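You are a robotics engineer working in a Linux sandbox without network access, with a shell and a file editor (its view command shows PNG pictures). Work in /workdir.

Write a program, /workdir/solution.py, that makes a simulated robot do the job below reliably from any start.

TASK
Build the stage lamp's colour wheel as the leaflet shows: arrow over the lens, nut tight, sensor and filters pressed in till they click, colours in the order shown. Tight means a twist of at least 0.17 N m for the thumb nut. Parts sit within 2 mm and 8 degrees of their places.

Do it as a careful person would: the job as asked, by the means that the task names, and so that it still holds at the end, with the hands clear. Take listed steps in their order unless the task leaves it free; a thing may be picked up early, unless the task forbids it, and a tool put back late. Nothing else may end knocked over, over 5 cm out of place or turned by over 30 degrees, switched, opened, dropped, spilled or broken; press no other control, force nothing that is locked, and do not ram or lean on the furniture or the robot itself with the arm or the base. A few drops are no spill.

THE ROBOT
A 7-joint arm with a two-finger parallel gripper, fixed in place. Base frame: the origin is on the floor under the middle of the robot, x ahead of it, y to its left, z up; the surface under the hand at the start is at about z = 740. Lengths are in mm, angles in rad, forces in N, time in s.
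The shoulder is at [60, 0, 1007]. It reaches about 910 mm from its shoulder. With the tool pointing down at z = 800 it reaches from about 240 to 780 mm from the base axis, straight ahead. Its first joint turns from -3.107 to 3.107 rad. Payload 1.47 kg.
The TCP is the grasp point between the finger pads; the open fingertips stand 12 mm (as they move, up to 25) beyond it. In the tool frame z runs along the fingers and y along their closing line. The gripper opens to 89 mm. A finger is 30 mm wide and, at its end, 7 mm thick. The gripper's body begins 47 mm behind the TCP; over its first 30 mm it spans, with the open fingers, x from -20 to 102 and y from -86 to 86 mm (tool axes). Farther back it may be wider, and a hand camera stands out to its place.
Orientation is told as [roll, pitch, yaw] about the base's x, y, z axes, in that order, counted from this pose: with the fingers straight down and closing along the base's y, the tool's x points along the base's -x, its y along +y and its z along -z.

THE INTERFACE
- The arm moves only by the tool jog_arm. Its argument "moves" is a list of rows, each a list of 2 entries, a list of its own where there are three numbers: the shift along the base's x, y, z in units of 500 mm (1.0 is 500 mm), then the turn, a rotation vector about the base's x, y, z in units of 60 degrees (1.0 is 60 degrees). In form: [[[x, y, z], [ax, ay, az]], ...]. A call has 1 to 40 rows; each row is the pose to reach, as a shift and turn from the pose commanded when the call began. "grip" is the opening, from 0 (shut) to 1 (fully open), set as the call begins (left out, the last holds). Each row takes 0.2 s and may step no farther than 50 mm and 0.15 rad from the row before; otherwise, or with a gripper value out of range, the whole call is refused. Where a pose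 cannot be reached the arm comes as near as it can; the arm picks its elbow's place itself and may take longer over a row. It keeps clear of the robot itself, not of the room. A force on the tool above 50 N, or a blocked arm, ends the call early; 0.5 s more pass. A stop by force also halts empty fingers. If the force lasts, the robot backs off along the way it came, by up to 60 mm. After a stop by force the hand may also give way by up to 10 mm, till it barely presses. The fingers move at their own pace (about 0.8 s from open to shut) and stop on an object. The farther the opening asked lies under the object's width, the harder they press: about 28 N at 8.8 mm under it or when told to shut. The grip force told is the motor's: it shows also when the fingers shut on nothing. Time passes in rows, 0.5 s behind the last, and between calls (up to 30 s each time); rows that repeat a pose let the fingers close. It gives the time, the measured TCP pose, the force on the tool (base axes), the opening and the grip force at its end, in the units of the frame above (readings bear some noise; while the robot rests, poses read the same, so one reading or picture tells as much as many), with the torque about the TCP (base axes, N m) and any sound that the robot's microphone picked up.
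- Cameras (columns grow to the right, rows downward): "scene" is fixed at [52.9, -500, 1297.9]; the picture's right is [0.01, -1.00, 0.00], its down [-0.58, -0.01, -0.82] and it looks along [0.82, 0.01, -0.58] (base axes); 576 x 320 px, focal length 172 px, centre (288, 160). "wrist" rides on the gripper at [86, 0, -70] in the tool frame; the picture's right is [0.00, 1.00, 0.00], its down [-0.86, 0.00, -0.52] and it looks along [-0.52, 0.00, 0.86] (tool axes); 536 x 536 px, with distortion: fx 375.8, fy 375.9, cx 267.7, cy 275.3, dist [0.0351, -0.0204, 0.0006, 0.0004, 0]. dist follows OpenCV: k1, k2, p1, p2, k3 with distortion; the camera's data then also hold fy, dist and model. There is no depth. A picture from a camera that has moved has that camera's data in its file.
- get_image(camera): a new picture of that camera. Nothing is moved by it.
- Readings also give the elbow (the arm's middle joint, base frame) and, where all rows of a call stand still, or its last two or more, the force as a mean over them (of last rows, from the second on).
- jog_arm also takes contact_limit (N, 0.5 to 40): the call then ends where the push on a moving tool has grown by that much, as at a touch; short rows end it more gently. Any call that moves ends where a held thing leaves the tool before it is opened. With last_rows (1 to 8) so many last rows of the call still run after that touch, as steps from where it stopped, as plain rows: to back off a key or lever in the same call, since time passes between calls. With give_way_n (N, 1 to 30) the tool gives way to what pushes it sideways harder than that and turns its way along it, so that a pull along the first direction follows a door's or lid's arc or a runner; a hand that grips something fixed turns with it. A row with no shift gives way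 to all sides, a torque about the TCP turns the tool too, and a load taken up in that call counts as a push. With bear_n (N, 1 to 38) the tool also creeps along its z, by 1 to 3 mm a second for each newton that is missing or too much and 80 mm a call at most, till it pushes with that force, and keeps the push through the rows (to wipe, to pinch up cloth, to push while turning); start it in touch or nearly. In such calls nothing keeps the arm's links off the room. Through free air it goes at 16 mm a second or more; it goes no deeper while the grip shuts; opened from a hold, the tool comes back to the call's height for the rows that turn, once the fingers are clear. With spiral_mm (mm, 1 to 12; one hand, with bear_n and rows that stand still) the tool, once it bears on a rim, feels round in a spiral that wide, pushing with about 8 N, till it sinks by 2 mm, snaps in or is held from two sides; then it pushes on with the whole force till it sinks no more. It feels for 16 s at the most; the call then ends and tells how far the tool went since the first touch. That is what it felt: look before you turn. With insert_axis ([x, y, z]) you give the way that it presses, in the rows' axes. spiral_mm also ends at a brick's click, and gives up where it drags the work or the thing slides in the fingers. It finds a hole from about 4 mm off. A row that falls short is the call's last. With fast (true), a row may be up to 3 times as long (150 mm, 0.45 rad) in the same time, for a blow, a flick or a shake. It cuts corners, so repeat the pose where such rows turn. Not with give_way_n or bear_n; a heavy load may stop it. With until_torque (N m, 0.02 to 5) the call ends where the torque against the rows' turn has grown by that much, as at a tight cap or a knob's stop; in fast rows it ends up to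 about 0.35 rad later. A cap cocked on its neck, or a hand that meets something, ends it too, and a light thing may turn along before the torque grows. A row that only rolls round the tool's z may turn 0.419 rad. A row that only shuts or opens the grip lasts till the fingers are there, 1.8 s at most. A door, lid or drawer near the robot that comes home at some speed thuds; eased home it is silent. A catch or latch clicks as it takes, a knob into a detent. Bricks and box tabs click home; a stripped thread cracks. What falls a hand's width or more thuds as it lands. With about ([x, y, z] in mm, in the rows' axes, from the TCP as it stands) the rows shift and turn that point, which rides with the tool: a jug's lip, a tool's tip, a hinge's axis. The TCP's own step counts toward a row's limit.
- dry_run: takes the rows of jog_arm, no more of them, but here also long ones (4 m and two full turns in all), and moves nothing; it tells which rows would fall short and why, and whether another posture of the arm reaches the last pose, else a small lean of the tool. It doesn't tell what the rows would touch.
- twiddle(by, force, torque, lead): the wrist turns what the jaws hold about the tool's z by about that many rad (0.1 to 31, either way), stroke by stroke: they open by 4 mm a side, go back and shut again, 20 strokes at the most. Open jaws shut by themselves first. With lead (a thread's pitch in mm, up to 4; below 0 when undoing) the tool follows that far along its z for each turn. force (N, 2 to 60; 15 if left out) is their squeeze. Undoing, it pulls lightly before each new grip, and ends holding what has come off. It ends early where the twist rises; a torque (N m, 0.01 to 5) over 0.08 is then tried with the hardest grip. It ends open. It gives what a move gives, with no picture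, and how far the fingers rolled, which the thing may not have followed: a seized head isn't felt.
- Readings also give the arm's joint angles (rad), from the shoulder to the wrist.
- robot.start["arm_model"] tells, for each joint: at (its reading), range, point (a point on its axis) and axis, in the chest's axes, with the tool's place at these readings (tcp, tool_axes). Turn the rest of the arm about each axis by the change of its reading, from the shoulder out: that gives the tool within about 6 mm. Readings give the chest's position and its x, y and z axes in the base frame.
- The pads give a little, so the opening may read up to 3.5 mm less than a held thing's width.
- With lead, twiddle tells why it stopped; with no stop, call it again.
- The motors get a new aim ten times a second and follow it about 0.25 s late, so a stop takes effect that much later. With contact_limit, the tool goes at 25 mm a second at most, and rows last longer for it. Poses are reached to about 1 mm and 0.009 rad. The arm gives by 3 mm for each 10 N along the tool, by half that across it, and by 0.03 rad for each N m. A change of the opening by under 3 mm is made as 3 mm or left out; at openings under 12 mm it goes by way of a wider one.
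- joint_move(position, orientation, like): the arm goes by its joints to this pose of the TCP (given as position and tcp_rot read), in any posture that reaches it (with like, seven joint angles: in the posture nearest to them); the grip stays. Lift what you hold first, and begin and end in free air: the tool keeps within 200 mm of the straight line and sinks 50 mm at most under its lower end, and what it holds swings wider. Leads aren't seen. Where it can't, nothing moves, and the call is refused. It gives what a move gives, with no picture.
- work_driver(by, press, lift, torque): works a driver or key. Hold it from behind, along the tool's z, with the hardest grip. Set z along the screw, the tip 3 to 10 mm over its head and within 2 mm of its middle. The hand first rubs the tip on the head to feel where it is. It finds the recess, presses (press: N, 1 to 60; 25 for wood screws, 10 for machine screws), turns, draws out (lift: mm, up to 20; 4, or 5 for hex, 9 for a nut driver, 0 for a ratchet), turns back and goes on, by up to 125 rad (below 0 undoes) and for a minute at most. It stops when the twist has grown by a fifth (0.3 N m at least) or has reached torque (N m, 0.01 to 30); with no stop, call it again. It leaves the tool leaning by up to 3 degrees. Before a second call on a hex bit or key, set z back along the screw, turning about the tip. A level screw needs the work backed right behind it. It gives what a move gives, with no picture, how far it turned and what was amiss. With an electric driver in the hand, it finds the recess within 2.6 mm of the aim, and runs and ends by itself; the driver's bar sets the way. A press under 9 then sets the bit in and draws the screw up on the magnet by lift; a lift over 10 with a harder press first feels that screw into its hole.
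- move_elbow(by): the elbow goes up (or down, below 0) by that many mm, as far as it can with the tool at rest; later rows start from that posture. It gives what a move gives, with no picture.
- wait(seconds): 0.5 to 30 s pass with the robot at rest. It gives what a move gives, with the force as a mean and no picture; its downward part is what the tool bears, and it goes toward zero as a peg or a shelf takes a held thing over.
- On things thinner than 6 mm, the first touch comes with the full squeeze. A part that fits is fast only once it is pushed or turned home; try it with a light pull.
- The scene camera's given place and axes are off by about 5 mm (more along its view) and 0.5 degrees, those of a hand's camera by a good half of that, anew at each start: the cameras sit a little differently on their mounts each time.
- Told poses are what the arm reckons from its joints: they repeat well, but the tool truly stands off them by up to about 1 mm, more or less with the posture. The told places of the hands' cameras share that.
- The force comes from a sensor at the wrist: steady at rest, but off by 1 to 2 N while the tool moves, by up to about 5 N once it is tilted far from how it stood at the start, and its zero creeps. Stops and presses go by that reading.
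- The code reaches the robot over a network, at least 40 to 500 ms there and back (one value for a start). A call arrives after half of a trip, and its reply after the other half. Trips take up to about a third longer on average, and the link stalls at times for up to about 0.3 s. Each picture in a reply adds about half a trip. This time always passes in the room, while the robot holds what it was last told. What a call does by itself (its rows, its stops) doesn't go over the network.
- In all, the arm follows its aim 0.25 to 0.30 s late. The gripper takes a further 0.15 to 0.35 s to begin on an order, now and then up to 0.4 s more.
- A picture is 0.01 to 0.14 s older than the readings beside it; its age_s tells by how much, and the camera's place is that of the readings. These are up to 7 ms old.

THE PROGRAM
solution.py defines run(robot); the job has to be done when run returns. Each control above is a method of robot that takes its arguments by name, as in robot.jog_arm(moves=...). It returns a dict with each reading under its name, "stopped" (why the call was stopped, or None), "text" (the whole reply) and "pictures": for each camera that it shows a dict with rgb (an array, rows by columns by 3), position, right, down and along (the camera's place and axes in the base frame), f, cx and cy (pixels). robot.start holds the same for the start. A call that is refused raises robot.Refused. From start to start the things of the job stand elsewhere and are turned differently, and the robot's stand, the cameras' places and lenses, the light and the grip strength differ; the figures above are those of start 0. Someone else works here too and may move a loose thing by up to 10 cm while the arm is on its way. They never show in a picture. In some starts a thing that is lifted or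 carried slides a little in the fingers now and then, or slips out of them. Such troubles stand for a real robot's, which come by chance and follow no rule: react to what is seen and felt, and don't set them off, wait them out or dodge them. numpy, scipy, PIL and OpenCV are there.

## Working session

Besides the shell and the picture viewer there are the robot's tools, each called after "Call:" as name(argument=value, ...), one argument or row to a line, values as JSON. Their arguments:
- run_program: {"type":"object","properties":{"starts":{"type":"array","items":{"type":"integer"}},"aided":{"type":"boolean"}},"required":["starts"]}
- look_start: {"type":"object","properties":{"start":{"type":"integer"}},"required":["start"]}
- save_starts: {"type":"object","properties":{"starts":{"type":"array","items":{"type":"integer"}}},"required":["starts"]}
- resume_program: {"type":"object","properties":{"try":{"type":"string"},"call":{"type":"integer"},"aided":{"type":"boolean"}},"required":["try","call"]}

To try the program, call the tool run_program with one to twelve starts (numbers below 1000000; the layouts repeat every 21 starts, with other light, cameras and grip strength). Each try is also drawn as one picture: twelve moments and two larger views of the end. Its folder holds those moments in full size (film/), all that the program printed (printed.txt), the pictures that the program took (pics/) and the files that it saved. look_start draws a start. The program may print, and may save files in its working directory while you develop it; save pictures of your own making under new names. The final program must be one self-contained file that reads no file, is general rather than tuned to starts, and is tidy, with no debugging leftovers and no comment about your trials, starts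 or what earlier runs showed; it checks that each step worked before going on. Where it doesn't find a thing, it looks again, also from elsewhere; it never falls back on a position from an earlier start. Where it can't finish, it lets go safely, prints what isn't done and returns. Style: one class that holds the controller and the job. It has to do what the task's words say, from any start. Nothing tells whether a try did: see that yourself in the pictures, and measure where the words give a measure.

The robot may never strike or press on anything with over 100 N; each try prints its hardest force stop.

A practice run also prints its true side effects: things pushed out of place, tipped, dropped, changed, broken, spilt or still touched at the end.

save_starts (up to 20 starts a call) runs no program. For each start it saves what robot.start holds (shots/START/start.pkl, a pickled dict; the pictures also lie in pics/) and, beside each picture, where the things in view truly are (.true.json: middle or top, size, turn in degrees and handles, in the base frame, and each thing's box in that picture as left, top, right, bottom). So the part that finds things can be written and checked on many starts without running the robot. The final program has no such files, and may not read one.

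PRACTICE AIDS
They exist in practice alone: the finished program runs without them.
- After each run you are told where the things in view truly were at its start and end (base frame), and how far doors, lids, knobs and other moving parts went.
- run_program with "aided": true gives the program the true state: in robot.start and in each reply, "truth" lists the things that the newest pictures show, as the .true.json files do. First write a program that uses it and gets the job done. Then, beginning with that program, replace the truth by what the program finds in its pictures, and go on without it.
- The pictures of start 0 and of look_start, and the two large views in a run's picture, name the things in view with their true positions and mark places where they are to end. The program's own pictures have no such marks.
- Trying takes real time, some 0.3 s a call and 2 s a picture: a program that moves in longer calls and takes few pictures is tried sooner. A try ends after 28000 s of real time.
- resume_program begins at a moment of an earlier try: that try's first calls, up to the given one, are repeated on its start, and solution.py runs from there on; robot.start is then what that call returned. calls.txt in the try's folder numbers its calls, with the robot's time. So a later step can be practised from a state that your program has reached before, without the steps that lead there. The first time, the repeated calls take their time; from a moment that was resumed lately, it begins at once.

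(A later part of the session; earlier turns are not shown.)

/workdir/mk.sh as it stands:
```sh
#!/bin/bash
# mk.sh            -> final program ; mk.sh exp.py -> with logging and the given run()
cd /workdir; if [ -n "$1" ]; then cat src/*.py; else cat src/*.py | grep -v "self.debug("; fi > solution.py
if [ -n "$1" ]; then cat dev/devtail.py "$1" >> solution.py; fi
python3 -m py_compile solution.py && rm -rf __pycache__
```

```bash
cd /workdir && cat src/e_hand.py
```

```text
    # ------------------------------------------------------------ taking and setting down

    def on_table(self, name):
        return self.poses[name][2] < self.table + 1

    def choose_grip(self, name, grips):
        """The roomiest, most upright grip that the arm can reach, or None."""
        rated = []
        for grip in grips:
            place, axes = grip_pose(self.poses[name], grip)
            twist = self.twist(place, axes)
            if twist > (0.2 if grip.lean == TIPPING_LEAN else 0.9 if grip.lean else 2.5):
                continue
            for spare in (8.0, 4.0):
                room = self.hand_clearance(place, axes, grip.width + 2 * spare, without=name)
                merit = min(room, 6) + 0.4 * spare - twist * (0.7 + 6 * grip.lean) - 8 * bool(grip.lean) - 5 * grip.lean
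                if room > 0.5:
                    rated.append((merit, grip.width + 2 * spare, grip, place, axes))
        for _, opening, grip, place, axes in sorted(rated, key=lambda r: -r[0]):
            if self.reaches(place, axes):
                grip.opening = opening
                return grip
        return None

    def locate(self, name, view):
        """Measures in a close view where and how a loose part rests."""
        expected, fits = self.poses[name], []
        for shape in lookalikes(self.shapes[name]):
            span, reach = (260, 130) if shape in LAID_OUT else (80, 25)
            hits = [(score, pose) for score, seen, pose in detect(view, shape, expected[2], expected, span)
                    if seen == name and apart(pose, expected) < reach]
            if not hits:
                continue
            pose = max(hits, key=lambda hit: hit[0])[1]
            if shape is DISC:
                starts = [find_arrow(view, pose)]
            elif shape.round:
                starts = [np.r_[pose[:3], expected[3]]]
            else:
                starts = [start for start in (pose, pose + [0, 0, 0, PI]) if identify(view, shape, start)]
            for start in starts:
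                pose, share = fit_pose(view, shape, start)
                if shape is DISC and (share < 0.7 or self.table + 1 < pose[2] < self.table + 40):
                    pose, share = max((pose, share + 0.08), fit_propped_disc(view, start), key=lambda fit: fit[1])
                as_expected = shape is self.shapes[name] and abs(wrap(pose[3] - expected[3])) < PI / 2
                fits.append((share + 0.07 * as_expected, pose, shape))
        self.debug("locate", name, [(round(s, 2), p.round(2), sh.lie) for s, p, sh in sorted(fits, key=lambda f: -f[0])[:2]])
        if not any(share > 0.45 for share, _, _ in fits):
            raise Mishap(f"the {name} is not where it was")
        _, self.poses[name], self.shapes[name] = max(fits, key=lambda fit: fit[0])

    def grasp(self, name, grips):
        """Closes the fingers on a part by one of these grips; tells whether any of them could be used."""
        grip, expected, shape = self.choose_grip(name, grips), self.poses[name], self.shapes[name]
        if grip is None:
            return False
        place, axes = grip_pose(expected, grip)
        self.travel(hover(place, axes), axes, gap=grip.opening)
        self.locate(name, self.look())
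        pose = self.poses[name]
        if (self.shapes[name] is not shape or np.linalg.norm(pose[:3] - expected[:3]) > 6
                or abs(wrap(pose[3] - expected[3])) > 0.2):
            raise Outdated
        place, axes = grip_pose(pose, grip)
        above = place + UP * (shape.top - grip.point[2] + 6)
        self.move(above, axes)
        self.settle(above)
        if not self.move(place, step=4, contact_limit=5):
            raise Mishap(f"something is in the way at the {name}")
        self.set_gap(grip.width - 10)
        if abs(self.gap - grip.width + 1) > 3.5:
            raise Mishap(f"the fingers missed the {name}")
        origin, own_axes = level_frame(pose)
        self.held = SimpleNamespace(name=name, origin=(origin - self.place) @ self.axes * [1, 0, 1],
                                    axes=self.axes.T @ own_axes, hull=shape.hull, grip=grip, gap=self.gap)
        return True

    def tool_for(self, pose):
        """The tool's place and axes that bring the held part to a pose."""
        origin, own_axes = level_frame(pose)
        axes = own_axes @ self.held.axes.T
        return origin - axes @ self.held.origin, axes

    def release(self, spare=8.0):
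        self.held = None
        self.set_gap(self.gap + 2 * spare)

    def find_room(self, yaw=None, then=None):
        """A pose on bare table for the held part, turned by yaw from the arm's line or as suits the wrist.

        The hand must have room to put it there, and then to take it by another grip.
        """
        if yaw is None:
            closing_line = self.held.axes[1]
            yaw = -PI / 2 - np.arctan2(closing_line[1], closing_line[0])
        size = np.abs(self.held.hull[:, :2]).max()
        for spot in self.free_spots(max(size + 20, 45), self.place):
            pose = np.r_[spot, self.azimuth(spot) + yaw]
            poses = [self.tool_for(pose)] + ([grip_pose(pose, then)] if then else [])
            if all(self.hand_clearance(*p, self.gap + 20) > 15 and self.reaches(*p) for p in poses):
                return pose
        raise Mishap(f"there is no room for the {self.held.name}")

    def set_down(self, pose):
        """Lowers the held part onto the table and lets go."""
        name, (place, axes) = self.held.name, self.tool_for(pose)
        self.travel(place + UP * 20, axes)
        self.move(place - UP * 6, step=2, contact_limit=3)
        self.debug("set down", self.place - place)
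        self.poses[name] = pose
        self.release()
        self.move(hover(self.aim[0], axes))

    def bring_near(self, name):
        """Moves a part to a free place on the table where it can be taken from straight above."""
        if not self.grasp(name, grips_on(self.shapes[name], LEANS)):
            raise Mishap(f"the {name} cannot be reached")
        if not self.on_table(name):
            if not self.rise(12, step=3, contact_limit=4):
                self.clicked = self.is_seated(name)
                self.release()
                raise Mishap(f"the {name} is fast where it is")
            # It may hang askew.
            self.held.hull = np.vstack([self.held.hull, self.held.hull - UP * 14])
        self.set_down(self.find_room())

    def tip_up(self, name):
        """Takes a part one step on towards standing: within reach, in line with the arm, or a quarter turn up."""
        shape, pose = self.shapes[name], self.poses[name]
        x, width, origin, axes, lie = shape.tipping
        tipping = make_grip((x, 0, shape.floor), width, 0.0, TIPPING_LEAN)
        if shape.round:
            pose[3] = self.azimuth(pose) + PI
        if self.on_table(name) and self.grasp(name, [tipping]):
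            held, self.shapes[name] = self.held, SHAPES[shape.kind, lie]
            held.origin, held.axes = held.origin + held.axes @ origin, held.axes @ axes
            held.hull = self.shapes[name].hull
            self.set_down(self.find_room())
        elif self.grasp(name, [grip for grip in grips_on(shape) if abs(wrap(grip.yaw)) < 2]):
            self.set_down(self.find_room(PI, tipping))
        else:
            self.bring_near(name)
```

```bash
cd /workdir && cat src/f_job.py src/z_run.py; cat dev/devtail.py dev/full.py dev/x1.py; cat dev/lg.sh dev/cut.sh
```

```text
    # ------------------------------------------------------------ the job

    def seat(self, name):
        """The pose in which a part is home."""
        plate = self.poses["plate"]
        point = HOLES[name] + UP * FLANGE_TOP if name in WHEEL else dict(
            barrel=(0, LENS_Y, PLATE_TOP), sensor=(SOCKET_X, 0, PLATE_TOP), disc=(0, 0, FLANGE_TOP),
            collar=(0, 0, FLANGE_TOP + HUB_TOP), nut=(0, 0, FLANGE_TOP + HUB_TOP + ROUND["collar"][2]))[name]
        return np.r_[carry(point, plate), plate[3]]

    def is_seated(self, name):
        pose, seat, shape = self.poses[name], self.seat(name), self.shapes[name]
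        askew = 0 if shape.round else wrap(2 * (pose[3] - seat[3])) / 2 if name == "sensor" else wrap(pose[3] - seat[3])
        return shape.lie == "upright" and np.linalg.norm(pose[:3] - seat[:3]) < 2.2 and abs(askew) < np.radians(6)

    def final_yaw(self, name, grip):
        """The tool's yaw at the seat, or None where the wrist cannot turn that far."""
        seat = self.seat(name)
        middle = self.azimuth(seat) + PI
        if name in ("sensor", "disc"):
            yaws = [seat[3] + grip.yaw]
        elif name in WHEEL:
            yaws = seat[3] + np.arctan2(HOLES[name][1], HOLES[name][0]) + np.array(ENDWISE)
        elif name == "barrel":
            yaws = seat[3] + np.array(ENDWISE)
        else:
            yaws = [middle]
        yaw = min(yaws, key=lambda y: abs(wrap(y - middle)))
        return yaw if abs(wrap(yaw - middle)) < 2.3 else None

    def seat_tool(self, name):
        """The tool's pose with the held part at its seat."""
        seat, grip = self.seat(name), self.held.grip
        if self.shapes[name].round:
            seat[3] = self.final_yaw(name, grip) - grip.yaw
        return self.tool_for(seat)

    def wheel_outline(self):
        """The mounted disc as it looks now (rim, empty holes, filters), and the solids that hide parts of it."""
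        outline = [DISC_FACE] + [FILTER.outline[::2] + [x, y, 0, 0, 0, 0, 0] if name in self.fitted
                                 else circle(HOLE_RADIUS, DISC_TOP, x, y, sign=1, step=3)
                                 for name, (x, y, _) in HOLES.items()]
        tall = HUB_TOP + sum(ROUND[name][2] for name in ("collar", "nut") if name in self.fitted)
        solids = [FILTER.hull + HOLES[name] for name in WHEEL if name in self.fitted]
        return np.vstack(outline), solids + [cylinder(16, DISC_TOP, tall)]

    def track_plate(self, view):
        """Measures the plate by its own marks, or by the disc once that is mounted. Gives how far it had moved."""
        mounted = "disc" in self.fitted
        outline, solids = self.wheel_outline() if mounted else (PLATE_MARKS, [MOTOR_BODY])
        raised, spread = np.array([0, 0, FLANGE_TOP * mounted, 0]), [5, 5, 1e-3, 0.2]
        known = self.poses["plate"] + raised
        pose, share, _ = fit_outline(view, outline, level_frame, known, spread, solids=solids)
        if share < 0.45:
            _, pose = match_outline(view, lambda yaw: outline, known[2], known, 480, 2.0,
                                    known[3] + np.radians(np.arange(-60, 61, 3)))[0]
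            pose, share, _ = fit_outline(view, outline, level_frame, find_arrow(view, pose) if mounted else pose,
                                         spread, solids=solids)
        self.debug("base", pose, round(share, 2))
        if share < 0.45:
            raise Mishap("the motor plate is not where it was")
        self.poses["plate"] = pose - raised
        self.poses.update({name: self.seat(name) for name in self.fitted})
        return apart(pose, known)

    def fit_held(self, view, start, shift, tilt, reaches):
        """How the held part shows against where it is thought to be, as a shift (mm) and a turn (1/100 rad)."""
        held, shape, (place, axes) = self.held, self.shapes[self.held.name], tool_frame(view)
        if shape is not DISC:
            view = SimpleNamespace(**{**vars(view), "clear": np.ones_like(view.clear)})

        def frame(v):
            return place + axes @ (held.origin + v[:3]), axes @ turn(v[3:] / 100) @ held.axes

        spread = [*shift, 0.1 * tilt, tilt, 1e-3 if shape.round else 2.0]
        return fit_outline(view, edges_of(view, shape, *frame(start)), frame, start, spread, reaches)[:2]

    def memorise_held(self):
        """Notes how the part looks in the fingers before it is lifted."""
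        held = self.held
        held.looks, held.share = self.fit_held(self.look(), np.zeros(6), (1.5, 1, 0.7), 0.3, (8, 5, 3, 2))
        self.debug("reference", held.looks, round(held.share, 2))
        if held.share < 0.5 or np.abs(held.looks[:3]).max() > 3.5:
            self.release()
            raise Mishap(f"the {held.name} is gripped off its middle")

    def measure_slide(self, view):
        """Measures how far the part has slid in the fingers, and blanks it out of the view."""
        held, (place, axes) = self.held, tool_frame(view)
        looks, share = self.fit_held(view, held.looks, (1, 1, 1e-3), 1e-3, (4, 2.5, 2))
        self.debug("in hand", (looks - held.looks)[:2], round(share, 2))
        if share < 0.85 * held.share or np.abs(looks - held.looks)[:2].max() > 0.8:
            fits = [self.fit_held(view, held.looks + [x, 0, z, 0, 0, 0], (2, 1, 2), 5, (10, 6, 4, 2.5, 2))
                    for x, z in ((0, 0), (4, 0), (-4, 0), (0, 4), (8, 0), (-8, 0), (0, 8))]
            looks, best = max(fits, key=lambda fit: fit[1])
            slide = (looks - held.looks) * (best > share + 0.12 or np.linalg.norm((looks - held.looks)[:3]) > 2)
            self.debug("SLID", looks - held.looks, round(best, 2), slide.any())
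            held.origin, held.axes = held.origin + slide[:3], turn(slide[3:] / 100) @ held.axes
            if best < 0.5 or abs(slide[0]) > 3.5 or abs(slide[4]) > 6 or slide[2] < -1.5:
                raise Mishap(f"the {held.name} sits askew in the fingers")
        view.clear &= 1 - silhouette(view, (held.hull @ held.axes.T + held.origin) @ axes.T + place)

    def fetch(self, name, leave_seated):
        """Gets the fingers round an upright part from straight above, on the table or at its seat."""
        for _ in range(16):
            shape = self.shapes[name]
            grips = [grip for grip in grips_on(shape) if self.final_yaw(name, grip) is not None]
            with suppress(Outdated):
                if shape.tipping:
                    self.tip_up(name)
                elif (self.on_table(name) or leave_seated and self.is_seated(name)) and self.grasp(name, grips):
                    return
                else:
                    self.bring_near(name)
        raise Mishap(f"the {name} cannot be taken from above")

    def insert(self, name):
        """Lowers the held part onto its seat."""
        seat = self.seat(name)[2] - self.table
        on_shaft = name in ("disc", "collar", "nut")
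        entry = SHAFT_TOP if on_shaft else dict(barrel=RING_TOP, sensor=SOCKET_TOP).get(name, FLANGE_TOP + DISC_TOP)
        over, near = UP * ((150 if on_shaft else 112) - seat), UP * (entry + 6 - seat)
        # The nut comes to rest on its thread, and the sensor and the filters on their catches.
        short = 7.0 if name == "nut" else 2.4 if name == "sensor" or name in WHEEL else 1.5
        self.memorise_held()
        for _ in range(3):
            place, axes = self.seat_tool(name)
            self.travel(place + over - axes[:, 0] * (95 if name == "disc" else 10), axes)
            view = self.look()
            self.measure_slide(view)
            if self.track_plate(view) > 8:
                continue
            place, axes = self.seat_tool(name)
            self.move(place + over, axes)
            self.move(place + near)
            self.settle(place + near)
            for limit, enough in ((3, short - 0.5), (6, short)):
                self.move_to_height(place[2] - 3, step=1.5, contact_limit=limit)
                self.debug("touch", name, self.place - place)
                if self.place[2] - place[2] <= enough:
                    return
            self.nudge([0, 0, 0], 5, bear_n=6, spiral_mm=3)
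            self.move(self.place, axes)
            self.debug("spiral", self.place - place, self.stopped)
            if self.place[2] - place[2] <= short:
                return
            self.move(place + over)
        raise Mishap(f"the {name} does not go into its place")

    def press(self, name):
        """Presses a part from above, harder and harder, until it clicks."""
        top = self.seat(name)[:3] + UP * self.shapes[name].top
        gap = 13 if name in WHEEL else 0
        above = top + UP * (tip_length(gap) + 7)
        self.move_to_height(above[2])
        self.set_gap(gap)
        self.settle(above)
        self.move(above - UP * 10, step=1.5, contact_limit=3)
        proud = self.place[2] - tip_length(self.gap) - top[2]
        if not self.stopped or proud > 4.5:
            raise Mishap(f"the {name} is not felt in its place")
        idle, inward, leant, force = self.force, -heading(self.azimuth(top)), np.zeros(3), 0
        while not self.clicked and force < 38:
            # The arm's give would push the fingers outwards as the force grows.
            shift = 1.3 * inward + 0.2 * (self.force - idle) * [1, 1, 0]
            force, leant = min(force + 6.5, 38), leant + shift
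            self.nudge(shift, 5, bear_n=force)
        if not self.clicked:
            self.nudge(-3 * UP, 3)
        self.debug("press", name, force, round(proud, 1), self.clicked, leant, self.force)
        self.nudge(UP * 0.6 * force - leant, 3)
        self.rise(12)
        if not self.clicked:
            raise Mishap(f"the {name} did not click")

    def withstands(self, torque):
        """Turns the nut on with the hardest grip; tells whether the twist rose to this torque."""
        self.set_gap(0)
        rows = [[[0, 0, 0], [0, 0, -0.0175 * k * 3 / PI]] for k in range(1, 31)]
        self.note(self.robot.jog_arm(moves=rows, until_torque=torque))
        self.aim = (self.place, self.axes)
        risen = "torque" in self.stopped
        self.set_gap(36)
        return risen

    def tighten(self):
        """Runs the nut down its thread and tightens it."""
        self.held, rolled = None, 0.0
        while rolled < 70:
            self.note(self.robot.twiddle(by=20 if rolled < 40 else 6, force=15, torque=TIGHT, lead=1.0))
            self.aim = (self.place, self.axes)
            rolled += max(self.reply["fingers rolled"], 5.0)
            if (self.stopped or rolled > 40) and (self.withstands(TIGHT) or self.withstands(TIGHT_ENOUGH)):
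                return
        raise Mishap("the nut does not get tight")

    def check(self, name):
        """Looks whether a part sits in its place."""
        shape = self.shapes[name]
        self.move_to_height(self.table + (175 if name in ("disc", "collar", "nut") else 150))
        self.set_gap(70)
        view = self.look()
        if name != "disc":
            with suppress(Mishap):
                self.track_plate(view)
        seat = self.seat(name)
        self.poses[name], share = fit_pose(view, shape, find_arrow(view, seat) if name == "disc" else seat)
        self.debug("check", name, self.poses[name] - seat, round(share, 2), identify(view, shape, self.poses[name]))
        if share < 0.45 or not self.is_seated(name):
            raise Mishap(f"the {name} is not seen in its place")

    def fit(self, name, attempt):
        """One step of the leaflet. After a mishap, a part at its seat is by turns finished there or taken out."""
        if attempt or name not in self.poses:
            self.search(name, thoroughness=(attempt - 1) // 2)
        self.fetch(name, leave_seated=attempt % 2 == 1 or self.clicked)
        if not self.is_seated(name):
            self.insert(name)
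        self.poses[name] = self.seat(name)
        if name == "nut":
            self.tighten()
        else:
            self.release(3.0 if name in WHEEL else 6.0)
        if (name == "sensor" or name in WHEEL) and not self.clicked:
            self.press(name)
        self.check(name)
        self.fitted.append(name)

    def inspect(self):
        """Looks at the finished wheel from above, and gives the filters that do not show in their holes."""
        view = self.survey([self.station_over(self.poses["plate"])])[0]
        self.track_plate(view)
        return [name for name in WHEEL if identify(view, FILTER, self.seat(name)) != name]

    def let_go(self):
        """Puts down what is held, opens the fingers and lifts the hand clear."""
        if self.held:
            with suppress(Mishap):
                self.set_down(self.find_room())
        if self.held:
            with suppress(Mishap):
                self.move_to_height(self.table, step=3, contact_limit=3)
        self.release(4.0)
        self.move_to_height(max(self.aim[0][2], self.table + 150))

    def persist(self, step, *arguments):
        """Tries a step until it works; tells whether it did."""
        self.clicked = False
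        for attempt in range(7):
            try:
                step(*arguments, attempt)
                return True
            except (Mishap, self.robot.Refused) as trouble:
                self.debug("MISHAP", trouble)
                print(f"Trouble: {trouble}.")
                self.let_go()
        return False

    def build(self):
        if not (self.persist(self.prepare) and all(self.persist(self.fit, name) for name in STEPS)):
            print("Not done:", ", ".join(name for name in STEPS if name not in self.fitted))
            return
        try:
            amiss = self.inspect()
            print("Not seen in their holes: " + ", ".join(amiss) if amiss else "The colour wheel is built.")
        except Mishap as trouble:
            print(f"All parts are fitted, but at the last look {trouble}.")


def run(robot):
    ColourWheelBuilder(robot).build()


# ======================= development only =======================
import pickle, time, os
np.set_printoptions(precision=2, suppress=True, linewidth=200, legacy='1.25')
NAMES={'lens barrel':'barrel','clamp collar':'collar','thumb nut':'nut','motor plate':'plate','wheel disc':'disc','wheel sensor':'sensor'}
class Spy:
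    def __init__(s,r,n=0): s.r=r; s.n=n; s.start=r.start; s.T={}; s.t=0; s.log=open('log.txt','w'); s.Refused=r.Refused
    def __getattr__(s,k):
        f=getattr(s.r,k)
        def g(**kw):
            o=f(**kw); s.n+=1
            for x in o.get('truth') or []: s.T[NAMES.get(x['name'],x['name'].split()[0])]=x
            if k=='get_image':
                pickle.dump(dict(pic=o['pictures'][kw['camera']],gap=s.gap,truth=o.get('truth')),open('v%03d.pkl'%s.n,'wb')); print('#%d image'%s.n,file=s.log)
            elif k!='dry_run':
                s.t=o['clock']; s.gap=o['finger_gap']
                known={'stopped','text','clock','position','tcp_rot','contact_force','mean force','moment','finger_gap','grasp_force','joint angles','elbow',"joints allow a turn about the tool's z of",'chest position','chest axes','truth','pictures'}
                extra={a:b for a,b in o.items() if a not in known}
                lines=[l for l in o['text'].split('\n') if l.split(':')[0] not in known and l.split(':')[0] not in extra and l!=o['stopped']]
                opt={a:(round(b,2) if isinstance(b,float) else b) for a,b in kw.items() if a not in('moves','position','orientation','like')}
                print('#%d %.0fs %s%s %s p%s r%s F%s gap %s/%s q%s %s %s %s'%(s.n,s.t,k[:5],len(kw.get('moves',[])) or '',opt or '',o['position'],o['tcp_rot'],o['contact_force'],o['finger_gap'],o['grasp_force'],np.round(o['joint angles'],1),(o['stopped'] or '')[:130],extra or '',lines or ''),file=s.log)
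            s.log.flush()
            return o
        return g
def say(b,*a):
    print('#%d %.0fs'%(b.robot.n,b.robot.t),*a,file=b.robot.log); b.robot.log.flush()
def save(b,tag):
    d={k:v for k,v in b.__dict__.items() if k not in('robot','reply')}; d['shapes']={k:(v.kind,v.lie) for k,v in b.shapes.items()}
    pickle.dump((d,b.robot.n),open(f'state_{tag}.pkl','wb')); say(b,'STATE',tag)
def restore(robot,path):
    st,n=pickle.load(open(path,'rb')); b=ColourWheelBuilder.__new__(ColourWheelBuilder); b.__dict__.update(st); b.shapes={k:SHAPES[v] for k,v in b.shapes.items()}; b.robot=Spy(robot,n); b.robot.gap=b.gap; return b
def start(robot):
    r=Spy(robot); r.gap=88.8; return ColourWheelBuilder(r)
def trace(*names):
    for name in names:
        def mk(f,name):
            def g(self,*a,**k):
                say(self,'>',name,*[x for x in a if isinstance(x,(str,int,float))]); return f(self,*a,**k)
            return g
        setattr(ColourWheelBuilder,name,mk(getattr(ColourWheelBuilder,name),name))
ColourWheelBuilder.debug=lambda self,*a: say(self,*a)
def _after(name,tag):
    f=getattr(ColourWheelBuilder,name,None)
    def g(self,*a): r=f(self,*a); save(self,tag(*a)); return r
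    setattr(ColourWheelBuilder,name,g)
_after('prepare',lambda *a:'prep'); _after('fit',lambda n,*a:n)
trace('fit','bring_near','set_down','tip_up','search')
def run(robot):
    start(robot).build()
trace('bring_near','set_down','tip_up')
def shots(b,name,tag):
    p=b.poses[name]; az=b.azimuth(p)
    for yaw,lean in ((0,0.6),(0,0.0),(1.57,0.0)):
        axes=tool(az+PI+yaw,lean); b.travel(p[:3]+UP*50-axes[:,2]*45,axes,gap=50); b.look(); say(b,'SHOT',name,tag,b.robot.T.get(name))
def run(robot):
    b=start(robot); b.prepare(0)
    for name in ('barrel','green','nut','collar'):
        try:
            kind=kind_of(name)
            b.shapes[name]=SHAPES[kind,'inverted']
            for _ in range(4):
                b.tip_up(name)
                if b.shapes[name].lie=='lying': break
            shots(b,name,'lying')
            for _ in range(4):
                b.tip_up(name)
                if b.shapes[name].lie=='upright': break
            shots(b,name,'inverted')
        except Mishap as m:
            say(b,'MISHAP',m); b.release(); b.rise(60)
#!/bin/bash
# summary lines of a run's log
for r in "$@"; do d=$(ls -d /workdir/runs/$r*); echo "== $d"; grep -v -E '^#[0-9]+ ([0-9]+s (jog_a|joint|twidd|< |STATE|held|> fit)|image)' $d/log.txt | cut -c1-170; tail -5 $d/printed.txt; done
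#!/bin/bash
# cut.sh run from to
awk -v a=$2 -v b=$3 '{n=substr($1,2)+0; if(n>=a&&n<=b)print}' $(ls -d /workdir/runs/$1*)/log.txt | sed -E "s/stopped in row ([0-9]+): ([^;{]{0,45})[^{]*(\{.stopped[^}]*\})?/STOP\1 \2/; s/'contact_limit'/lim/; s/jog_a/j/" | cut -c1-${4:-200}
```

```bash
cd /workdir && ./mk.sh dev/full.py && ls runs | tail -5 && nproc
```

```text
017_start6
017_start7
017_start8
017_start9
018_start7
2
```

Call:
run_program(
  starts=[5,11,8,6,9,10,1,4],
  aided=true,
)

```text
start 5: the program ran to its end; ended at 873 s after 454 calls; force stops 0; side effects: none; picture: runs/019_start5/film.png
truly, at the start (base frame, mm): motor plate middle [418.0, 182.0, 786.0], turned -95.0 degrees; lens barrel middle [663.0, 79.0, 755.0], turned 105.0 degrees; wheel disc middle [631.0, 581.0, 749.0], turned -97.0 degrees; clamp collar middle [778.0, -26.0, 744.0], turned -22.0 degrees; wheel sensor middle [611.0, 257.0, 747.0], turned -148.0 degrees; red filter middle [563.0, -9.0, 747.0], turned 117.0 degrees; orange filter middle [404.0, 623.0, 747.0], turned 161.0 degrees; yellow filter middle [594.0, 131.0, 747.0], turned 172.0 degrees; green filter middle [452.0, 516.0, 747.0], turned -162.0 degrees; teal filter middle [537.0, 406.0, 747.0], turned -130.0 degrees; blue filter middle [574.0, 66.0, 747.0], turned -174.0 degrees; purple filter middle [685.0, 228.0, 747.0], turned 177.0 degrees; pink filter middle [627.0, 354.0, 747.0], turned -66.0 degrees
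truly, at the end (base frame, mm): motor plate middle [418.0, 182.0, 786.0], turned -95.0 degrees; lens barrel middle [461.0, 192.0, 764.0], turned 90.0 degrees; wheel disc middle [409.0, 197.0, 804.0], turned -95.0 degrees; clamp collar middle [410.0, 196.0, 817.0], turned 8.0 degrees; wheel sensor middle [401.0, 104.0, 776.0], turned 85.0 degrees; thumb nut middle [409.0, 196.0, 829.0], turned 106.0 degrees; red filter middle [446.0, 160.0, 802.0], turned 160.0 degrees; orange filter middle [414.0, 145.0, 802.0], turned 107.0 degrees; yellow filter middle [379.0, 154.0, 802.0], turned 127.0 degrees; green filter middle [359.0, 183.0, 802.0], turned -108.0 degrees; teal filter middle [362.0, 219.0, 802.0], turned -90.0 degrees; blue filter middle [387.0, 244.0, 802.0], turned -160.0 degrees; purple filter middle [423.0, 247.0, 802.0], turned 149.0 degrees; pink filter middle [452.0, 226.0, 802.0], turned -152.0 degrees
Trouble: the sensor is not where it was.
Trouble: the teal slipped out of the fingers.
Trouble: the fingers missed the teal.
The colour wheel is built.

start 11: the program ran to its end; ended at 638 s after 283 calls; force stops 0; side effects: none; picture: runs/019_start11/film.png
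truly, at the start (base frame, mm): motor plate middle [553.0, 82.0, 786.0], turned 7.0 degrees; lens barrel middle [788.0, 6.0, 755.0], turned -8.0 degrees; wheel disc middle [652.0, 404.0, 749.0], turned 53.0 degrees; clamp collar middle [730.0, -206.0, 744.0], turned 59.0 degrees; wheel sensor middle [692.0, -131.0, 747.0], turned 124.0 degrees; thumb nut middle [760.0, 182.0, 747.0], turned -155.0 degrees; red filter middle [434.0, -153.0, 747.0], turned -83.0 degrees; orange filter middle [719.0, 232.0, 747.0], turned -79.0 degrees; yellow filter middle [823.0, 189.0, 747.0], turned 109.0 degrees; green filter middle [722.0, -29.0, 747.0], turned -3.0 degrees; teal filter middle [572.0, 261.0, 747.0], turned 42.0 degrees; blue filter middle [794.0, -123.0, 747.0], turned 128.0 degrees; purple filter middle [581.0, -82.0, 747.0], turned 12.0 degrees; pink filter middle [787.0, 291.0, 747.0], turned -132.0 degrees
truly, at the end (base frame, mm): motor plate middle [553.0, 81.0, 786.0], turned 7.0 degrees; lens barrel middle [535.0, 122.0, 764.0], turned 88.0 degrees; wheel disc middle [541.0, 70.0, 804.0], turned 8.0 degrees; clamp collar middle [540.0, 71.0, 817.0], turned 83.0 degrees; wheel sensor middle [632.0, 81.0, 776.0], turned 7.0 degrees; thumb nut middle [760.0, 182.0, 747.0], turned -155.0 degrees; red filter middle [434.0, -153.0, 747.0], turned -83.0 degrees; orange filter middle [719.0, 232.0, 747.0], turned -79.0 degrees; yellow filter middle [823.0, 189.0, 747.0], turned 109.0 degrees; green filter middle [722.0, -29.0, 747.0], turned -3.0 degrees; teal filter middle [572.0, 261.0, 747.0], turned 42.0 degrees; blue filter middle [794.0, -123.0, 747.0], turned 128.0 degrees; purple filter middle [581.0, -82.0, 747.0], turned 12.0 degrees; pink filter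 middle [787.0, 291.0, 747.0], turned -132.0 degrees
Trouble: the disc slipped out of the fingers.
Trouble: the collar is not seen in its place.
Trouble: the collar is not where it was.
Trouble: the collar is not where it was.
Trouble: the collar is not where it was.
Trouble: the collar is not where it was.
Trouble: the collar cannot be reached.
Trouble: the collar cannot be reached.
Not done: collar, nut, green, yellow, orange, red, pink, purple, blue, teal

start 8: the program ran to its end; ended at 744 s after 406 calls; force stops 0; side effects: none; picture: runs/019_start8/film.png
truly, at the start (base frame, mm): motor plate middle [516.0, 280.0, 786.0], turned -167.0 degrees; lens barrel middle [556.0, -48.0, 755.0], turned -117.0 degrees; wheel disc middle [727.0, 420.0, 749.0], turned -92.0 degrees; clamp collar middle [687.0, 73.0, 744.0], turned 104.0 degrees; wheel sensor middle [419.0, 47.0, 747.0], turned 90.0 degrees; thumb nut middle [453.0, 130.0, 747.0], turned 114.0 degrees; red filter middle [632.0, 145.0, 747.0], turned 144.0 degrees; orange filter middle [396.0, 511.0, 747.0], turned 57.0 degrees; yellow filter middle [568.0, 38.0, 747.0], turned -144.0 degrees; green filter middle [624.0, 539.0, 747.0], turned 33.0 degrees; teal filter middle [712.0, 222.0, 747.0], turned -149.0 degrees; blue filter middle [706.0, 153.0, 747.0], turned 88.0 degrees; pink filter middle [604.0, 425.0, 747.0], turned 40.0 degrees
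truly, at the end (base frame, mm): motor plate middle [517.0, 280.0, 786.0], turned -168.0 degrees; lens barrel middle [539.0, 241.0, 764.0], turned -4.0 degrees; wheel disc middle [528.0, 292.0, 804.0], turned -167.0 degrees; clamp collar middle [528.0, 292.0, 817.0], turned 126.0 degrees; wheel sensor middle [438.0, 273.0, 776.0], turned -168.0 degrees; thumb nut middle [528.0, 293.0, 829.0], turned 110.0 degrees; red filter middle [504.0, 246.0, 802.0], turned 106.0 degrees; orange filter middle [480.0, 272.0, 802.0], turned 109.0 degrees; yellow filter middle [478.0, 308.0, 802.0], turned -70.0 degrees; green filter middle [500.0, 336.0, 802.0], turned 24.0 degrees; teal filter middle [535.0, 344.0, 802.0], turned -176.0 degrees; blue filter middle [566.0, 327.0, 802.0], turned 31.0 degrees; purple filter middle [580.0, 295.0, 802.0], turned -145.0 degrees; pink filter middle [569.0, 261.0, 802.0], turned 51.0 degrees; leaflet middle [909.0, 160.0, 873.0], turned -90.0 degrees
The colour wheel is built.

start 6: the program ran to its end; ended at 468 s after 286 calls; force stops 0; side effects: none; picture: runs/019_start6/film.png
truly, at the start (base frame, mm): motor plate middle [583.0, 173.0, 786.0], turned 84.0 degrees; lens barrel middle [564.0, -62.0, 755.0], turned -73.0 degrees; wheel disc middle [585.0, 394.0, 749.0], turned -172.0 degrees; clamp collar middle [632.0, -7.0, 744.0], turned 85.0 degrees; wheel sensor middle [373.0, 33.0, 747.0], turned 162.0 degrees; thumb nut middle [398.0, 284.0, 747.0], turned 120.0 degrees; red filter middle [717.0, -95.0, 747.0], turned 73.0 degrees; orange filter middle [417.0, 177.0, 747.0], turned 144.0 degrees; yellow filter middle [701.0, 206.0, 747.0], turned 166.0 degrees; green filter middle [439.0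, 388.0, 747.0], turned -53.0 degrees; teal filter middle [597.0, 590.0, 747.0], turned 97.0 degrees; blue filter middle [339.0, 122.0, 747.0], turned 72.0 degrees; purple filter middle [732.0, 56.0, 747.0], turned -99.0 degrees; pink filter middle [381.0, 453.0, 747.0], turned 165.0 degrees
truly, at the end (base frame, mm): motor plate middle [581.0, 170.0, 786.0], turned 83.0 degrees; lens barrel middle [539.0, 161.0, 764.0], turned -73.0 degrees; wheel disc middle [590.0, 155.0, 804.0], turned 82.0 degrees; clamp collar middle [590.0, 154.0, 817.0], turned 99.0 degrees; wheel sensor middle [600.0, 247.0, 776.0], turned 83.0 degrees; thumb nut middle [642.0, 167.0, 798.0], turned -55.0 degrees; orange filter middle [417.0, 177.0, 747.0], turned 144.0 degrees; yellow filter middle [701.0, 206.0, 747.0], turned 166.0 degrees; green filter middle [439.0, 388.0, 747.0], turned -53.0 degrees; teal filter middle [597.0, 590.0, 747.0], turned 97.0 degrees; purple filter middle [732.0, 56.0, 747.0], turned -99.0 degrees; pink filter middle [381.0, 453.0, 747.0], turned 165.0 degrees; leaflet middle [884.0, 70.0, 873.0], turned -94.0 degrees
Trouble: the fingers missed the sensor.
Trouble: the nut does not get tight.
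Trouble: the hand did not get where it was sent.
Trouble: the hand did not get where it was sent.
Trouble: the hand did not get where it was sent.
Trouble: the hand did not get where it was sent.
Trouble: the hand did not get where it was sent.
Trouble: the hand did not get where it was sent.
Not done: nut, green, yellow, orange, red, pink, purple, blue, teal

start 9: the program ran to its end; ended at 760 s after 422 calls; force stops 0; side effects: none; picture: runs/019_start9/film.png
truly, at the start (base frame, mm): motor plate middle [413.0, 7.0, 786.0], turned 87.0 degrees; lens barrel middle [744.0, -260.0, 755.0], turned -148.0 degrees; wheel disc middle [693.0, 418.0, 749.0], turned 81.0 degrees; clamp collar middle [601.0, -18.0, 744.0], turned -5.0 degrees; wheel sensor middle [570.0, -177.0, 747.0], turned 95.0 degrees; thumb nut middle [597.0, 42.0, 747.0], turned 89.0 degrees; red filter middle [564.0, -71.0, 747.0], turned 16.0 degrees; orange filter middle [607.0, 173.0, 747.0], turned -26.0 degrees; yellow filter middle [644.0, 79.0, 747.0], turned -167.0 degrees; green filter middle [490.0, 321.0, 747.0], turned 105.0 degrees; teal filter middle [712.0, 186.0, 747.0], turned 29.0 degrees; blue filter middle [532.0, 73.0, 747.0], turned -68.0 degrees; purple filter middle [707.0, 101.0, 747.0], turned 68.0 degrees; pink filter middle [565.0, 384.0, 747.0], turned -74.0 degrees
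truly, at the end (base frame, mm): motor plate middle [413.0, 7.0, 786.0], turned 87.0 degrees; lens barrel middle [371.0, -4.0, 764.0], turned -132.0 degrees; wheel disc middle [423.0, -6.0, 804.0], turned 87.0 degrees; clamp collar middle [423.0, -5.0, 817.0], turned -6.0 degrees; wheel sensor middle [427.0, 85.0, 776.0], turned 87.0 degrees; thumb nut middle [423.0, -7.0, 829.0], turned 73.0 degrees; red filter middle [385.0, 29.0, 802.0], turned 73.0 degrees; orange filter middle [416.0, 45.0, 802.0], turned -37.0 degrees; yellow filter middle [451.0, 38.0, 802.0], turned 153.0 degrees; green filter middle [472.0, 9.0, 802.0], turned -7.0 degrees; teal filter middle [471.0, -26.0, 802.0], turned 76.0 degrees; blue filter middle [447.0, -52.0, 802.0], turned -49.0 degrees; purple filter middle [412.0, -57.0, 802.0], turned 45.0 degrees; pink filter middle [382.0, -38.0, 802.0], turned -166.0 degrees; leaflet middle [871.0, 42.0, 873.0], turned -91.0 degrees
Trouble: the yellow sits askew in the fingers.
The colour wheel is built.

start 10: the program ran to its end; ended at 706 s after 412 calls; force stops 0; side effects: none; picture: runs/019_start10/film.png
truly, at the start (base frame, mm): motor plate middle [537.0, 198.0, 786.0], turned 162.0 degrees; lens barrel middle [563.0, 20.0, 755.0], turned -103.0 degrees; wheel disc middle [473.0, 498.0, 749.0], turned 89.0 degrees; clamp collar middle [650.0, 28.0, 744.0], turned 4.0 degrees; wheel sensor middle [587.0, -96.0, 747.0], turned -32.0 degrees; thumb nut middle [593.0, 504.0, 747.0], turned 108.0 degrees; orange filter middle [408.0, 380.0, 747.0], turned -80.0 degrees; yellow filter middle [515.0, -183.0, 747.0], turned 65.0 degrees; green filter middle [657.0, -44.0, 747.0], turned 20.0 degrees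; teal filter middle [543.0, 363.0, 747.0], turned -73.0 degrees; blue filter middle [411.0, 21.0, 747.0], turned 53.0 degrees; pink filter middle [714.0, 202.0, 747.0], turned 14.0 degrees
truly, at the end (base frame, mm): motor plate middle [538.0, 198.0, 786.0], turned 162.0 degrees; lens barrel middle [538.0, 153.0, 764.0], turned -32.0 degrees; wheel disc middle [553.0, 204.0, 804.0], turned 162.0 degrees; clamp collar middle [554.0, 204.0, 817.0], turned 26.0 degrees; wheel sensor middle [466.0, 232.0, 776.0], turned 162.0 degrees; thumb nut middle [553.0, 203.0, 829.0], turned 74.0 degrees; red filter middle [509.0, 176.0, 802.0], turned -138.0 degrees; orange filter middle [502.0, 211.0, 802.0], turned -49.0 degrees; yellow filter middle [519.0, 242.0, 802.0], turned 121.0 degrees; green filter middle [552.0, 256.0, 802.0], turned 22.0 degrees; teal filter middle [586.0, 245.0, 802.0], turned -150.0 degrees; blue filter middle [604.0, 214.0, 802.0], turned 154.0 degrees; purple filter middle [599.0, 179.0, 802.0], turned 108.0 degrees; pink filter middle [573.0, 155.0, 802.0], turned 6.0 degrees; leaflet middle [871.0, 182.0, 873.0], turned -88.0 degrees
Trouble: the fingers missed the collar.
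Trouble: the yellow slipped out of the fingers.
The colour wheel is built.

start 1: the program ran to its end; ended at 733 s after 419 calls; force stops 0; side effects: none; picture: runs/019_start1/film.png
truly, at the start (base frame, mm): motor plate middle [632.0, 5.0, 786.0], turned -80.0 degrees; lens barrel middle [708.0, 181.0, 755.0], turned 93.0 degrees; wheel disc middle [824.0, 368.0, 749.0], turned 114.0 degrees; clamp collar middle [465.0, 12.0, 744.0], turned -25.0 degrees; wheel sensor middle [783.0, -224.0, 747.0], turned -64.0 degrees; red filter middle [521.0, -288.0, 747.0], turned -128.0 degrees; yellow filter middle [767.0, -48.0, 747.0], turned -117.0 degrees; blue filter middle [644.0, -214.0, 747.0], turned 38.0 degrees; purple filter middle [486.0, 76.0, 747.0], turned -177.0 degrees
truly, at the end (base frame, mm): motor plate middle [632.0, 5.0, 786.0], turned -80.0 degrees; lens barrel middle [672.0, 26.0, 764.0], turned 83.0 degrees; wheel disc middle [620.0, 17.0, 804.0], turned -81.0 degrees; clamp collar middle [620.0, 17.0, 817.0], turned -22.0 degrees; wheel sensor middle [636.0, -74.0, 776.0], turned 99.0 degrees; thumb nut middle [620.0, 17.0, 829.0], turned -100.0 degrees; red filter middle [664.0, -10.0, 802.0], turned -40.0 degrees; orange filter middle [637.0, -32.0, 802.0], turned -159.0 degrees; yellow filter middle [601.0, -32.0, 802.0], turned -87.0 degrees; green filter middle [574.0, -9.0, 802.0], turned -71.0 degrees; teal filter middle [569.0, 26.0, 802.0], turned -15.0 degrees; blue filter middle [587.0, 57.0, 802.0], turned 97.0 degrees; purple filter middle [620.0, 69.0, 802.0], turned 167.0 degrees; pink filter middle [654.0, 56.0, 802.0], turned 117.0 degrees; leaflet middle [909.0, 10.0, 873.0], turned -90.0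 degrees
Trouble: the sensor slipped out of the fingers.
The colour wheel is built.

start 4: the program ran to its end; ended at 809 s after 403 calls; force stops 0; side effects: none; picture: runs/019_start4/film.png
truly, at the start (base frame, mm): motor plate middle [463.0, 188.0, 786.0], turned 64.0 degrees; lens barrel middle [565.0, 5.0, 755.0], turned -9.0 degrees; wheel disc middle [727.0, 466.0, 749.0], turned -45.0 degrees; clamp collar middle [623.0, 131.0, 744.0], turned 63.0 degrees; wheel sensor middle [559.0, -94.0, 747.0], turned 4.0 degrees; thumb nut middle [481.0, 392.0, 747.0], turned -103.0 degrees; red filter middle [777.0, -193.0, 747.0], turned -16.0 degrees; orange filter middle [658.0, 186.0, 747.0], turned -143.0 degrees; yellow filter middle [392.0, -44.0, 747.0], turned -48.0 degrees; green filter middle [434.0, 421.0, 747.0], turned 88.0 degrees; teal filter middle [738.0, 212.0, 747.0], turned 11.0 degrees; blue filter middle [760.0, -137.0, 747.0], turned 91.0 degrees; purple filter middle [712.0, -30.0, 747.0], turned -151.0 degrees; pink filter middle [418.0, 505.0, 747.0], turned -40.0 degrees
truly, at the end (base frame, mm): motor plate middle [463.0, 187.0, 786.0], turned 64.0 degrees; lens barrel middle [420.0, 193.0, 764.0], turned -36.0 degrees; wheel disc middle [467.0, 170.0, 804.0], turned 64.0 degrees; clamp collar middle [468.0, 170.0, 817.0], turned 76.0 degrees; wheel sensor middle [506.0, 253.0, 776.0], turned 64.0 degrees; thumb nut middle [467.0, 170.0, 829.0], turned -156.0 degrees; red filter middle [446.0, 218.0, 802.0], turned 29.0 degrees; orange filter middle [481.0, 220.0, 802.0], turned -180.0 degrees; yellow filter middle [510.0, 199.0, 802.0], turned -94.0 degrees; green filter middle [519.0, 165.0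, 802.0], turned 123.0 degrees; teal filter middle [503.0, 133.0, 802.0], turned 15.0 degrees; blue filter middle [471.0, 118.0, 802.0], turned 105.0 degrees; purple filter middle [437.0, 128.0, 802.0], turned 173.0 degrees; pink filter middle [417.0, 157.0, 802.0], turned 14.0 degrees
The colour wheel is built.
```

```bash
cd /workdir && dev/lg.sh 019_start11 | tail -60
```

```text
#129 221s locate disc [(0.84, array([488.52, 401.92, 740.06,   1.11]), 'upright')]
#133 225s reference [ 0.2  -0.21 -1.48  0.   -0.24  0.02] 0.98
#136 230s in hand [-0.    0.01] 0.9
#136 230s base [541.37  71.   740.06   0.13] 0.64
#139 238s touch disc [-0.07 -0.22 14.7 ]
#140 242s touch disc [ 0.13 -0.52 -0.1 ]
#144 246s check disc [0.42 0.27 0.   0.  ] 0.84 disc
#147 250s locate collar [(0.97, array([ 730.51, -205.43,  740.06,   -0.  ]), 'upright')]
#151 254s reference [ 0.12 -0.23 -0.86  0.   -0.03 -0.  ] 0.92
#154 260s in hand [-0.03  0.01] 0.91
#154 260s base [541.55  71.04 795.26   0.13] 0.81
#158 266s touch collar [ 0.16  0.57 16.9 ]
#159 267s touch collar [ 0.16  0.47 16.6 ]
#161 278s spiral [-2.14  0.67 -0.9 ] 
#165 283s base [541.17  70.87 795.26   0.13] 0.85
#165 283s check collar [-1.65  1.51  0.   -0.  ] 0.89 None
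#165 283s MISHAP the collar is not seen in its place
#167 285s > search collar
#170 288s traces collar [(0.73, array([504.4, 103.9, 799.3,   5.1]), 'lying'), (0.71, array([501.4,  41.4, 799.3,   0.9]), 'lying'), (0.7, array([586.4,  85.4, 799.3,   0
#170 288s > tip_up collar
#173 297s locate collar []
#173 297s MISHAP the collar is not where it was
#175 300s > search collar
#178 305s traces collar [(0.75, array([582.7,  54. , 799.3,   0. ]), 'lying'), (0.71, array([560.2,  29.5, 799.3,   5.7]), 'lying'), (0.64, array([487.2,  76. , 799.3,   
#178 305s > tip_up collar
#181 314s locate collar []
#181 314s MISHAP the collar is not where it was
#183 317s > search collar
#186 322s traces collar [(0.73, array([506.2, 102.4, 799.3,   2.3]), 'lying'), (0.7, array([570.7, 112.9, 799.3,   2.4]), 'lying'), (0.61, array([569.7, 111.4, 799.3,   4
#195 338s traces collar [(0.86, array([590.9,  82.4, 799.3,   4.7]), 'lying'), (0.85, array([493.9,  68.9, 799.3,   2.4]), 'lying'), (0.81, array([503.4, 110.5, 799.3,   
#195 338s > tip_up collar
#198 368s locate collar []
#198 368s MISHAP the collar is not where it was
#200 371s > search collar
#203 374s traces collar [(0.73, array([494.4,  73.5, 799.3,   0. ]), 'lying'), (0.71, array([506.9, 104. , 799.3,   2. ]), 'lying'), (0.7, array([569.9, 113. , 799.3,   5
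#212 391s traces collar [(0.88, array([493.4,  69.7, 799.3,   2.3]), 'lying'), (0.86, array([590.4,  83.2, 799.3,   4.7]), 'lying'), (0.81, array([490.9,  69.7, 799.3,   
#212 391s > tip_up collar
#215 426s locate collar [(0.48, array([492.66,  78.11, 799.26,   7.5 ]), 'lying'), (0.44, array([492.75,  78.35, 799.26,   4.36]), 'lying')]
#215 426s > tip_up collar
#217 429s locate collar []
#217 429s MISHAP the collar is not where it was
#219 432s > search collar
#222 435s traces collar [(0.71, array([584.1,  86.8, 799.3,   3.1]), 'lying'), (0.71, array([582.6,  53.3, 799.3,   5.4]), 'lying'), (0.71, array([563.1, 111.3, 799.3,   
#231 452s traces collar [(0.86, array([493.4,  70. , 799.3,   5.2]), 'lying'), (0.82, array([590.4,  82. , 799.3,   1.5]), 'lying'), (0.82, array([503.9,  36.5, 799.3,   
#249 506s traces collar [(0.96, array([538.2,  -5.9, 740.1,   1.8]), 'lying'), (0.85, array([486. ,  78.9, 799.3,   1.9]), 'lying'), (0.82, array([489.8,  68.3, 799.3,   
#249 506s > tip_up collar
#249 506s > bring_near collar
#249 506s MISHAP the collar cannot be reached
#251 538s > search collar
#254 542s traces collar [(0.75, array([587.1,  45.9, 799.3,   0.9]), 'lying'), (0.74, array([587.1,  81.9, 799.3,   3.9]), 'lying'), (0.73, array([491.6,  68.4, 799.3,   
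#263 557s traces collar [(0.85, array([491.6,  70.5, 799.3,   5.2]), 'lying'), (0.8, array([503.6,  37. , 799.3,   5.8]), 'lying'), (0.8, array([567.7, 120. , 799.3,   4.
#281 605s traces collar [(0.97, array([537.9,  -5.6, 740.1,   1.8]), 'lying'), (0.85, array([489.1,  69.1, 799.3,   4.7]), 'lying'), (0.85, array([485.6,  80.2, 799.3,   
#281 605s > tip_up collar
#281 605s > bring_near collar
#281 605s MISHAP the collar cannot be reached
Trouble: the collar is not where it was.
Trouble: the collar is not where it was.
Trouble: the collar cannot be reached.
Trouble: the collar cannot be reached.
Not done: collar, nut, green, yellow, orange, red, pink, purple, blue, teal
```

```bash
cd /workdir && dev/lg.sh 019_start6 | tail -70
```

```text
== /workdir/runs/019_start6
#26 49s calibrate [589.92 156.33 739.3    1.46   1.44   4.49   2.97  -4.09  -0.18   1.22] [0.8704453441295547, 0.9181818181818182, 0.8272727272727273, 0.9271255060728745]
#29 60s locate barrel [(0.81, array([562.16, -62.4 , 739.3 ,   0.  ]), 'upright'), (0.54, array([561.92, -62.45, 739.3 ,  -0.  ]), 'inverted')]
#35 66s reference [ 0.13  0.15 -0.13 -0.    0.28  0.  ] 0.93
#38 70s in hand [-0.01  0.02] 0.96
#38 70s base [590.34 157.62 739.3    1.47] 0.96
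#41 74s touch barrel [ 0.5  -0.24  7.2 ]
#42 76s touch barrel [ 0.4  -0.24  7.1 ]
#44 79s spiral [-0.6  -0.74 -0.1 ] 
#48 83s base [590.21 156.39 739.3    1.46] 0.64
#48 83s check barrel [ 0.1 -0.4 -0.   0. ] 0.68 barrel
#48 83s > tip_up sensor
#51 86s locate sensor [(0.87, array([370.49,  31.44, 739.3 ,   2.83]), 'lying')]
#54 91s MISHAP the fingers missed the sensor
#56 93s > search sensor
#59 96s traces sensor [(0.86, array([416.5,  -7.4, 739.3,   2.7]), 'lying'), (0.85, array([420.5,   1.1, 739.3,   1.3]), 'upright'), (0.62, array([397. ,   0.1, 739.3,   
#59 96s > tip_up sensor
#62 104s locate sensor [(0.87, array([415.18,  -6.83, 739.3 ,   2.77]), 'lying'), (0.46, array([416.97,  -4.96, 739.3 ,   2.78]), 'on edge')]
#65 108s > set_down
#68 114s set down [ 0.87  0.08 -0.3 ]
#70 116s > tip_up sensor
#73 120s locate sensor [(1.0, array([530.29,  -0.07, 739.3 ,   3.14]), 'lying'), (0.64, array([526.71,  -2.83, 739.3 ,   3.15]), 'on edge')]
#76 124s > set_down
#80 132s set down [0.34 0.24 1.84]
#85 137s locate sensor [(1.06, array([508.7 ,  -0.36, 739.3 ,  -0.01]), 'upright'), (0.99, array([508.7 ,  -0.36, 739.3 ,   3.13]), 'upright')]
#91 144s reference [-1.89 -0.11  0.85 -0.    0.21 -0.72] 0.94
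#94 147s in hand [-0.14  0.31] 0.81
#94 147s base [589.28 157.1  739.3    1.46] 0.97
#97 152s touch sensor [0.68 0.37 7.4 ]
#98 154s touch sensor [0.68 0.17 1.2 ]
#108 168s press sensor 26.0 1.8 True [-5.1  -2.73  0.  ] [-3.5 -2.4 25.4]
#113 173s base [590.19 156.88 739.3    1.46] 0.77
#113 173s check sensor [-0.01 -0.3   0.    0.01] 1.0 sensor
#116 176s locate disc [(0.88, array([584.57, 392.69, 739.3 ,   3.27]), 'upright')]
#121 181s reference [-0.7   0.33 -0.73 -0.   -0.36 -0.07] 0.87
#124 186s in hand [0.05 0.06] 0.77
#124 186s base [589.76 156.64 739.3    1.47] 0.66
#128 196s touch disc [ 0.08  0.37 -0.6 ]
#132 200s check disc [-0.48 -0.43  0.   -0.  ] 0.64 disc
#135 203s locate collar [(0.84, array([630.02,  -8.34, 739.3 ,  -0.  ]), 'upright')]
#139 208s reference [-0.33  0.23  0.06  0.    0.03 -0.  ] 0.84
#142 211s in hand [-0.13  0.03] 1.0
#142 211s base [589.5  156.36 794.5    1.47] 0.59
#145 218s touch collar [ 0.06 -0.25 -0.1 ]
#149 222s base [589.74 156.37 794.5    1.48] 0.58
#149 222s check collar [ 0.66 -0.74 -0.    0.  ] 0.89 None
#152 225s locate nut [(1.07, array([397.35, 282.68, 739.3 ,  -0.  ]), 'upright')]
#156 229s reference [-0.34  0.26 -0.89  0.   -0.02 -0.  ] 0.99
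#159 232s in hand [-0.15  0.02] 0.99
#159 232s base [589.15 155.99 794.5    1.48] 0.58
#162 237s touch nut [0.45 0.88 5.7 ]
#260 445s MISHAP the nut does not get tight
#262 447s > search nut
#264 450s MISHAP the hand did not get where it was sent
#266 451s > search nut
#268 453s MISHAP the hand did not get where it was sent
#270 455s > search nut
#272 456s MISHAP the hand did not get where it was sent
#274 458s > search nut
#276 460s MISHAP the hand did not get where it was sent
#278 462s > search nut
#280 463s MISHAP the hand did not get where it was sent
#282 465s > search nut
#284 467s MISHAP the hand did not get where it was sent
Trouble: the hand did not get where it was sent.
Trouble: the hand did not get where it was sent.
Trouble: the hand did not get where it was sent.
Trouble: the hand did not get where it was sent.
Not done: nut, green, yellow, orange, red, pink, purple, blue, teal
```

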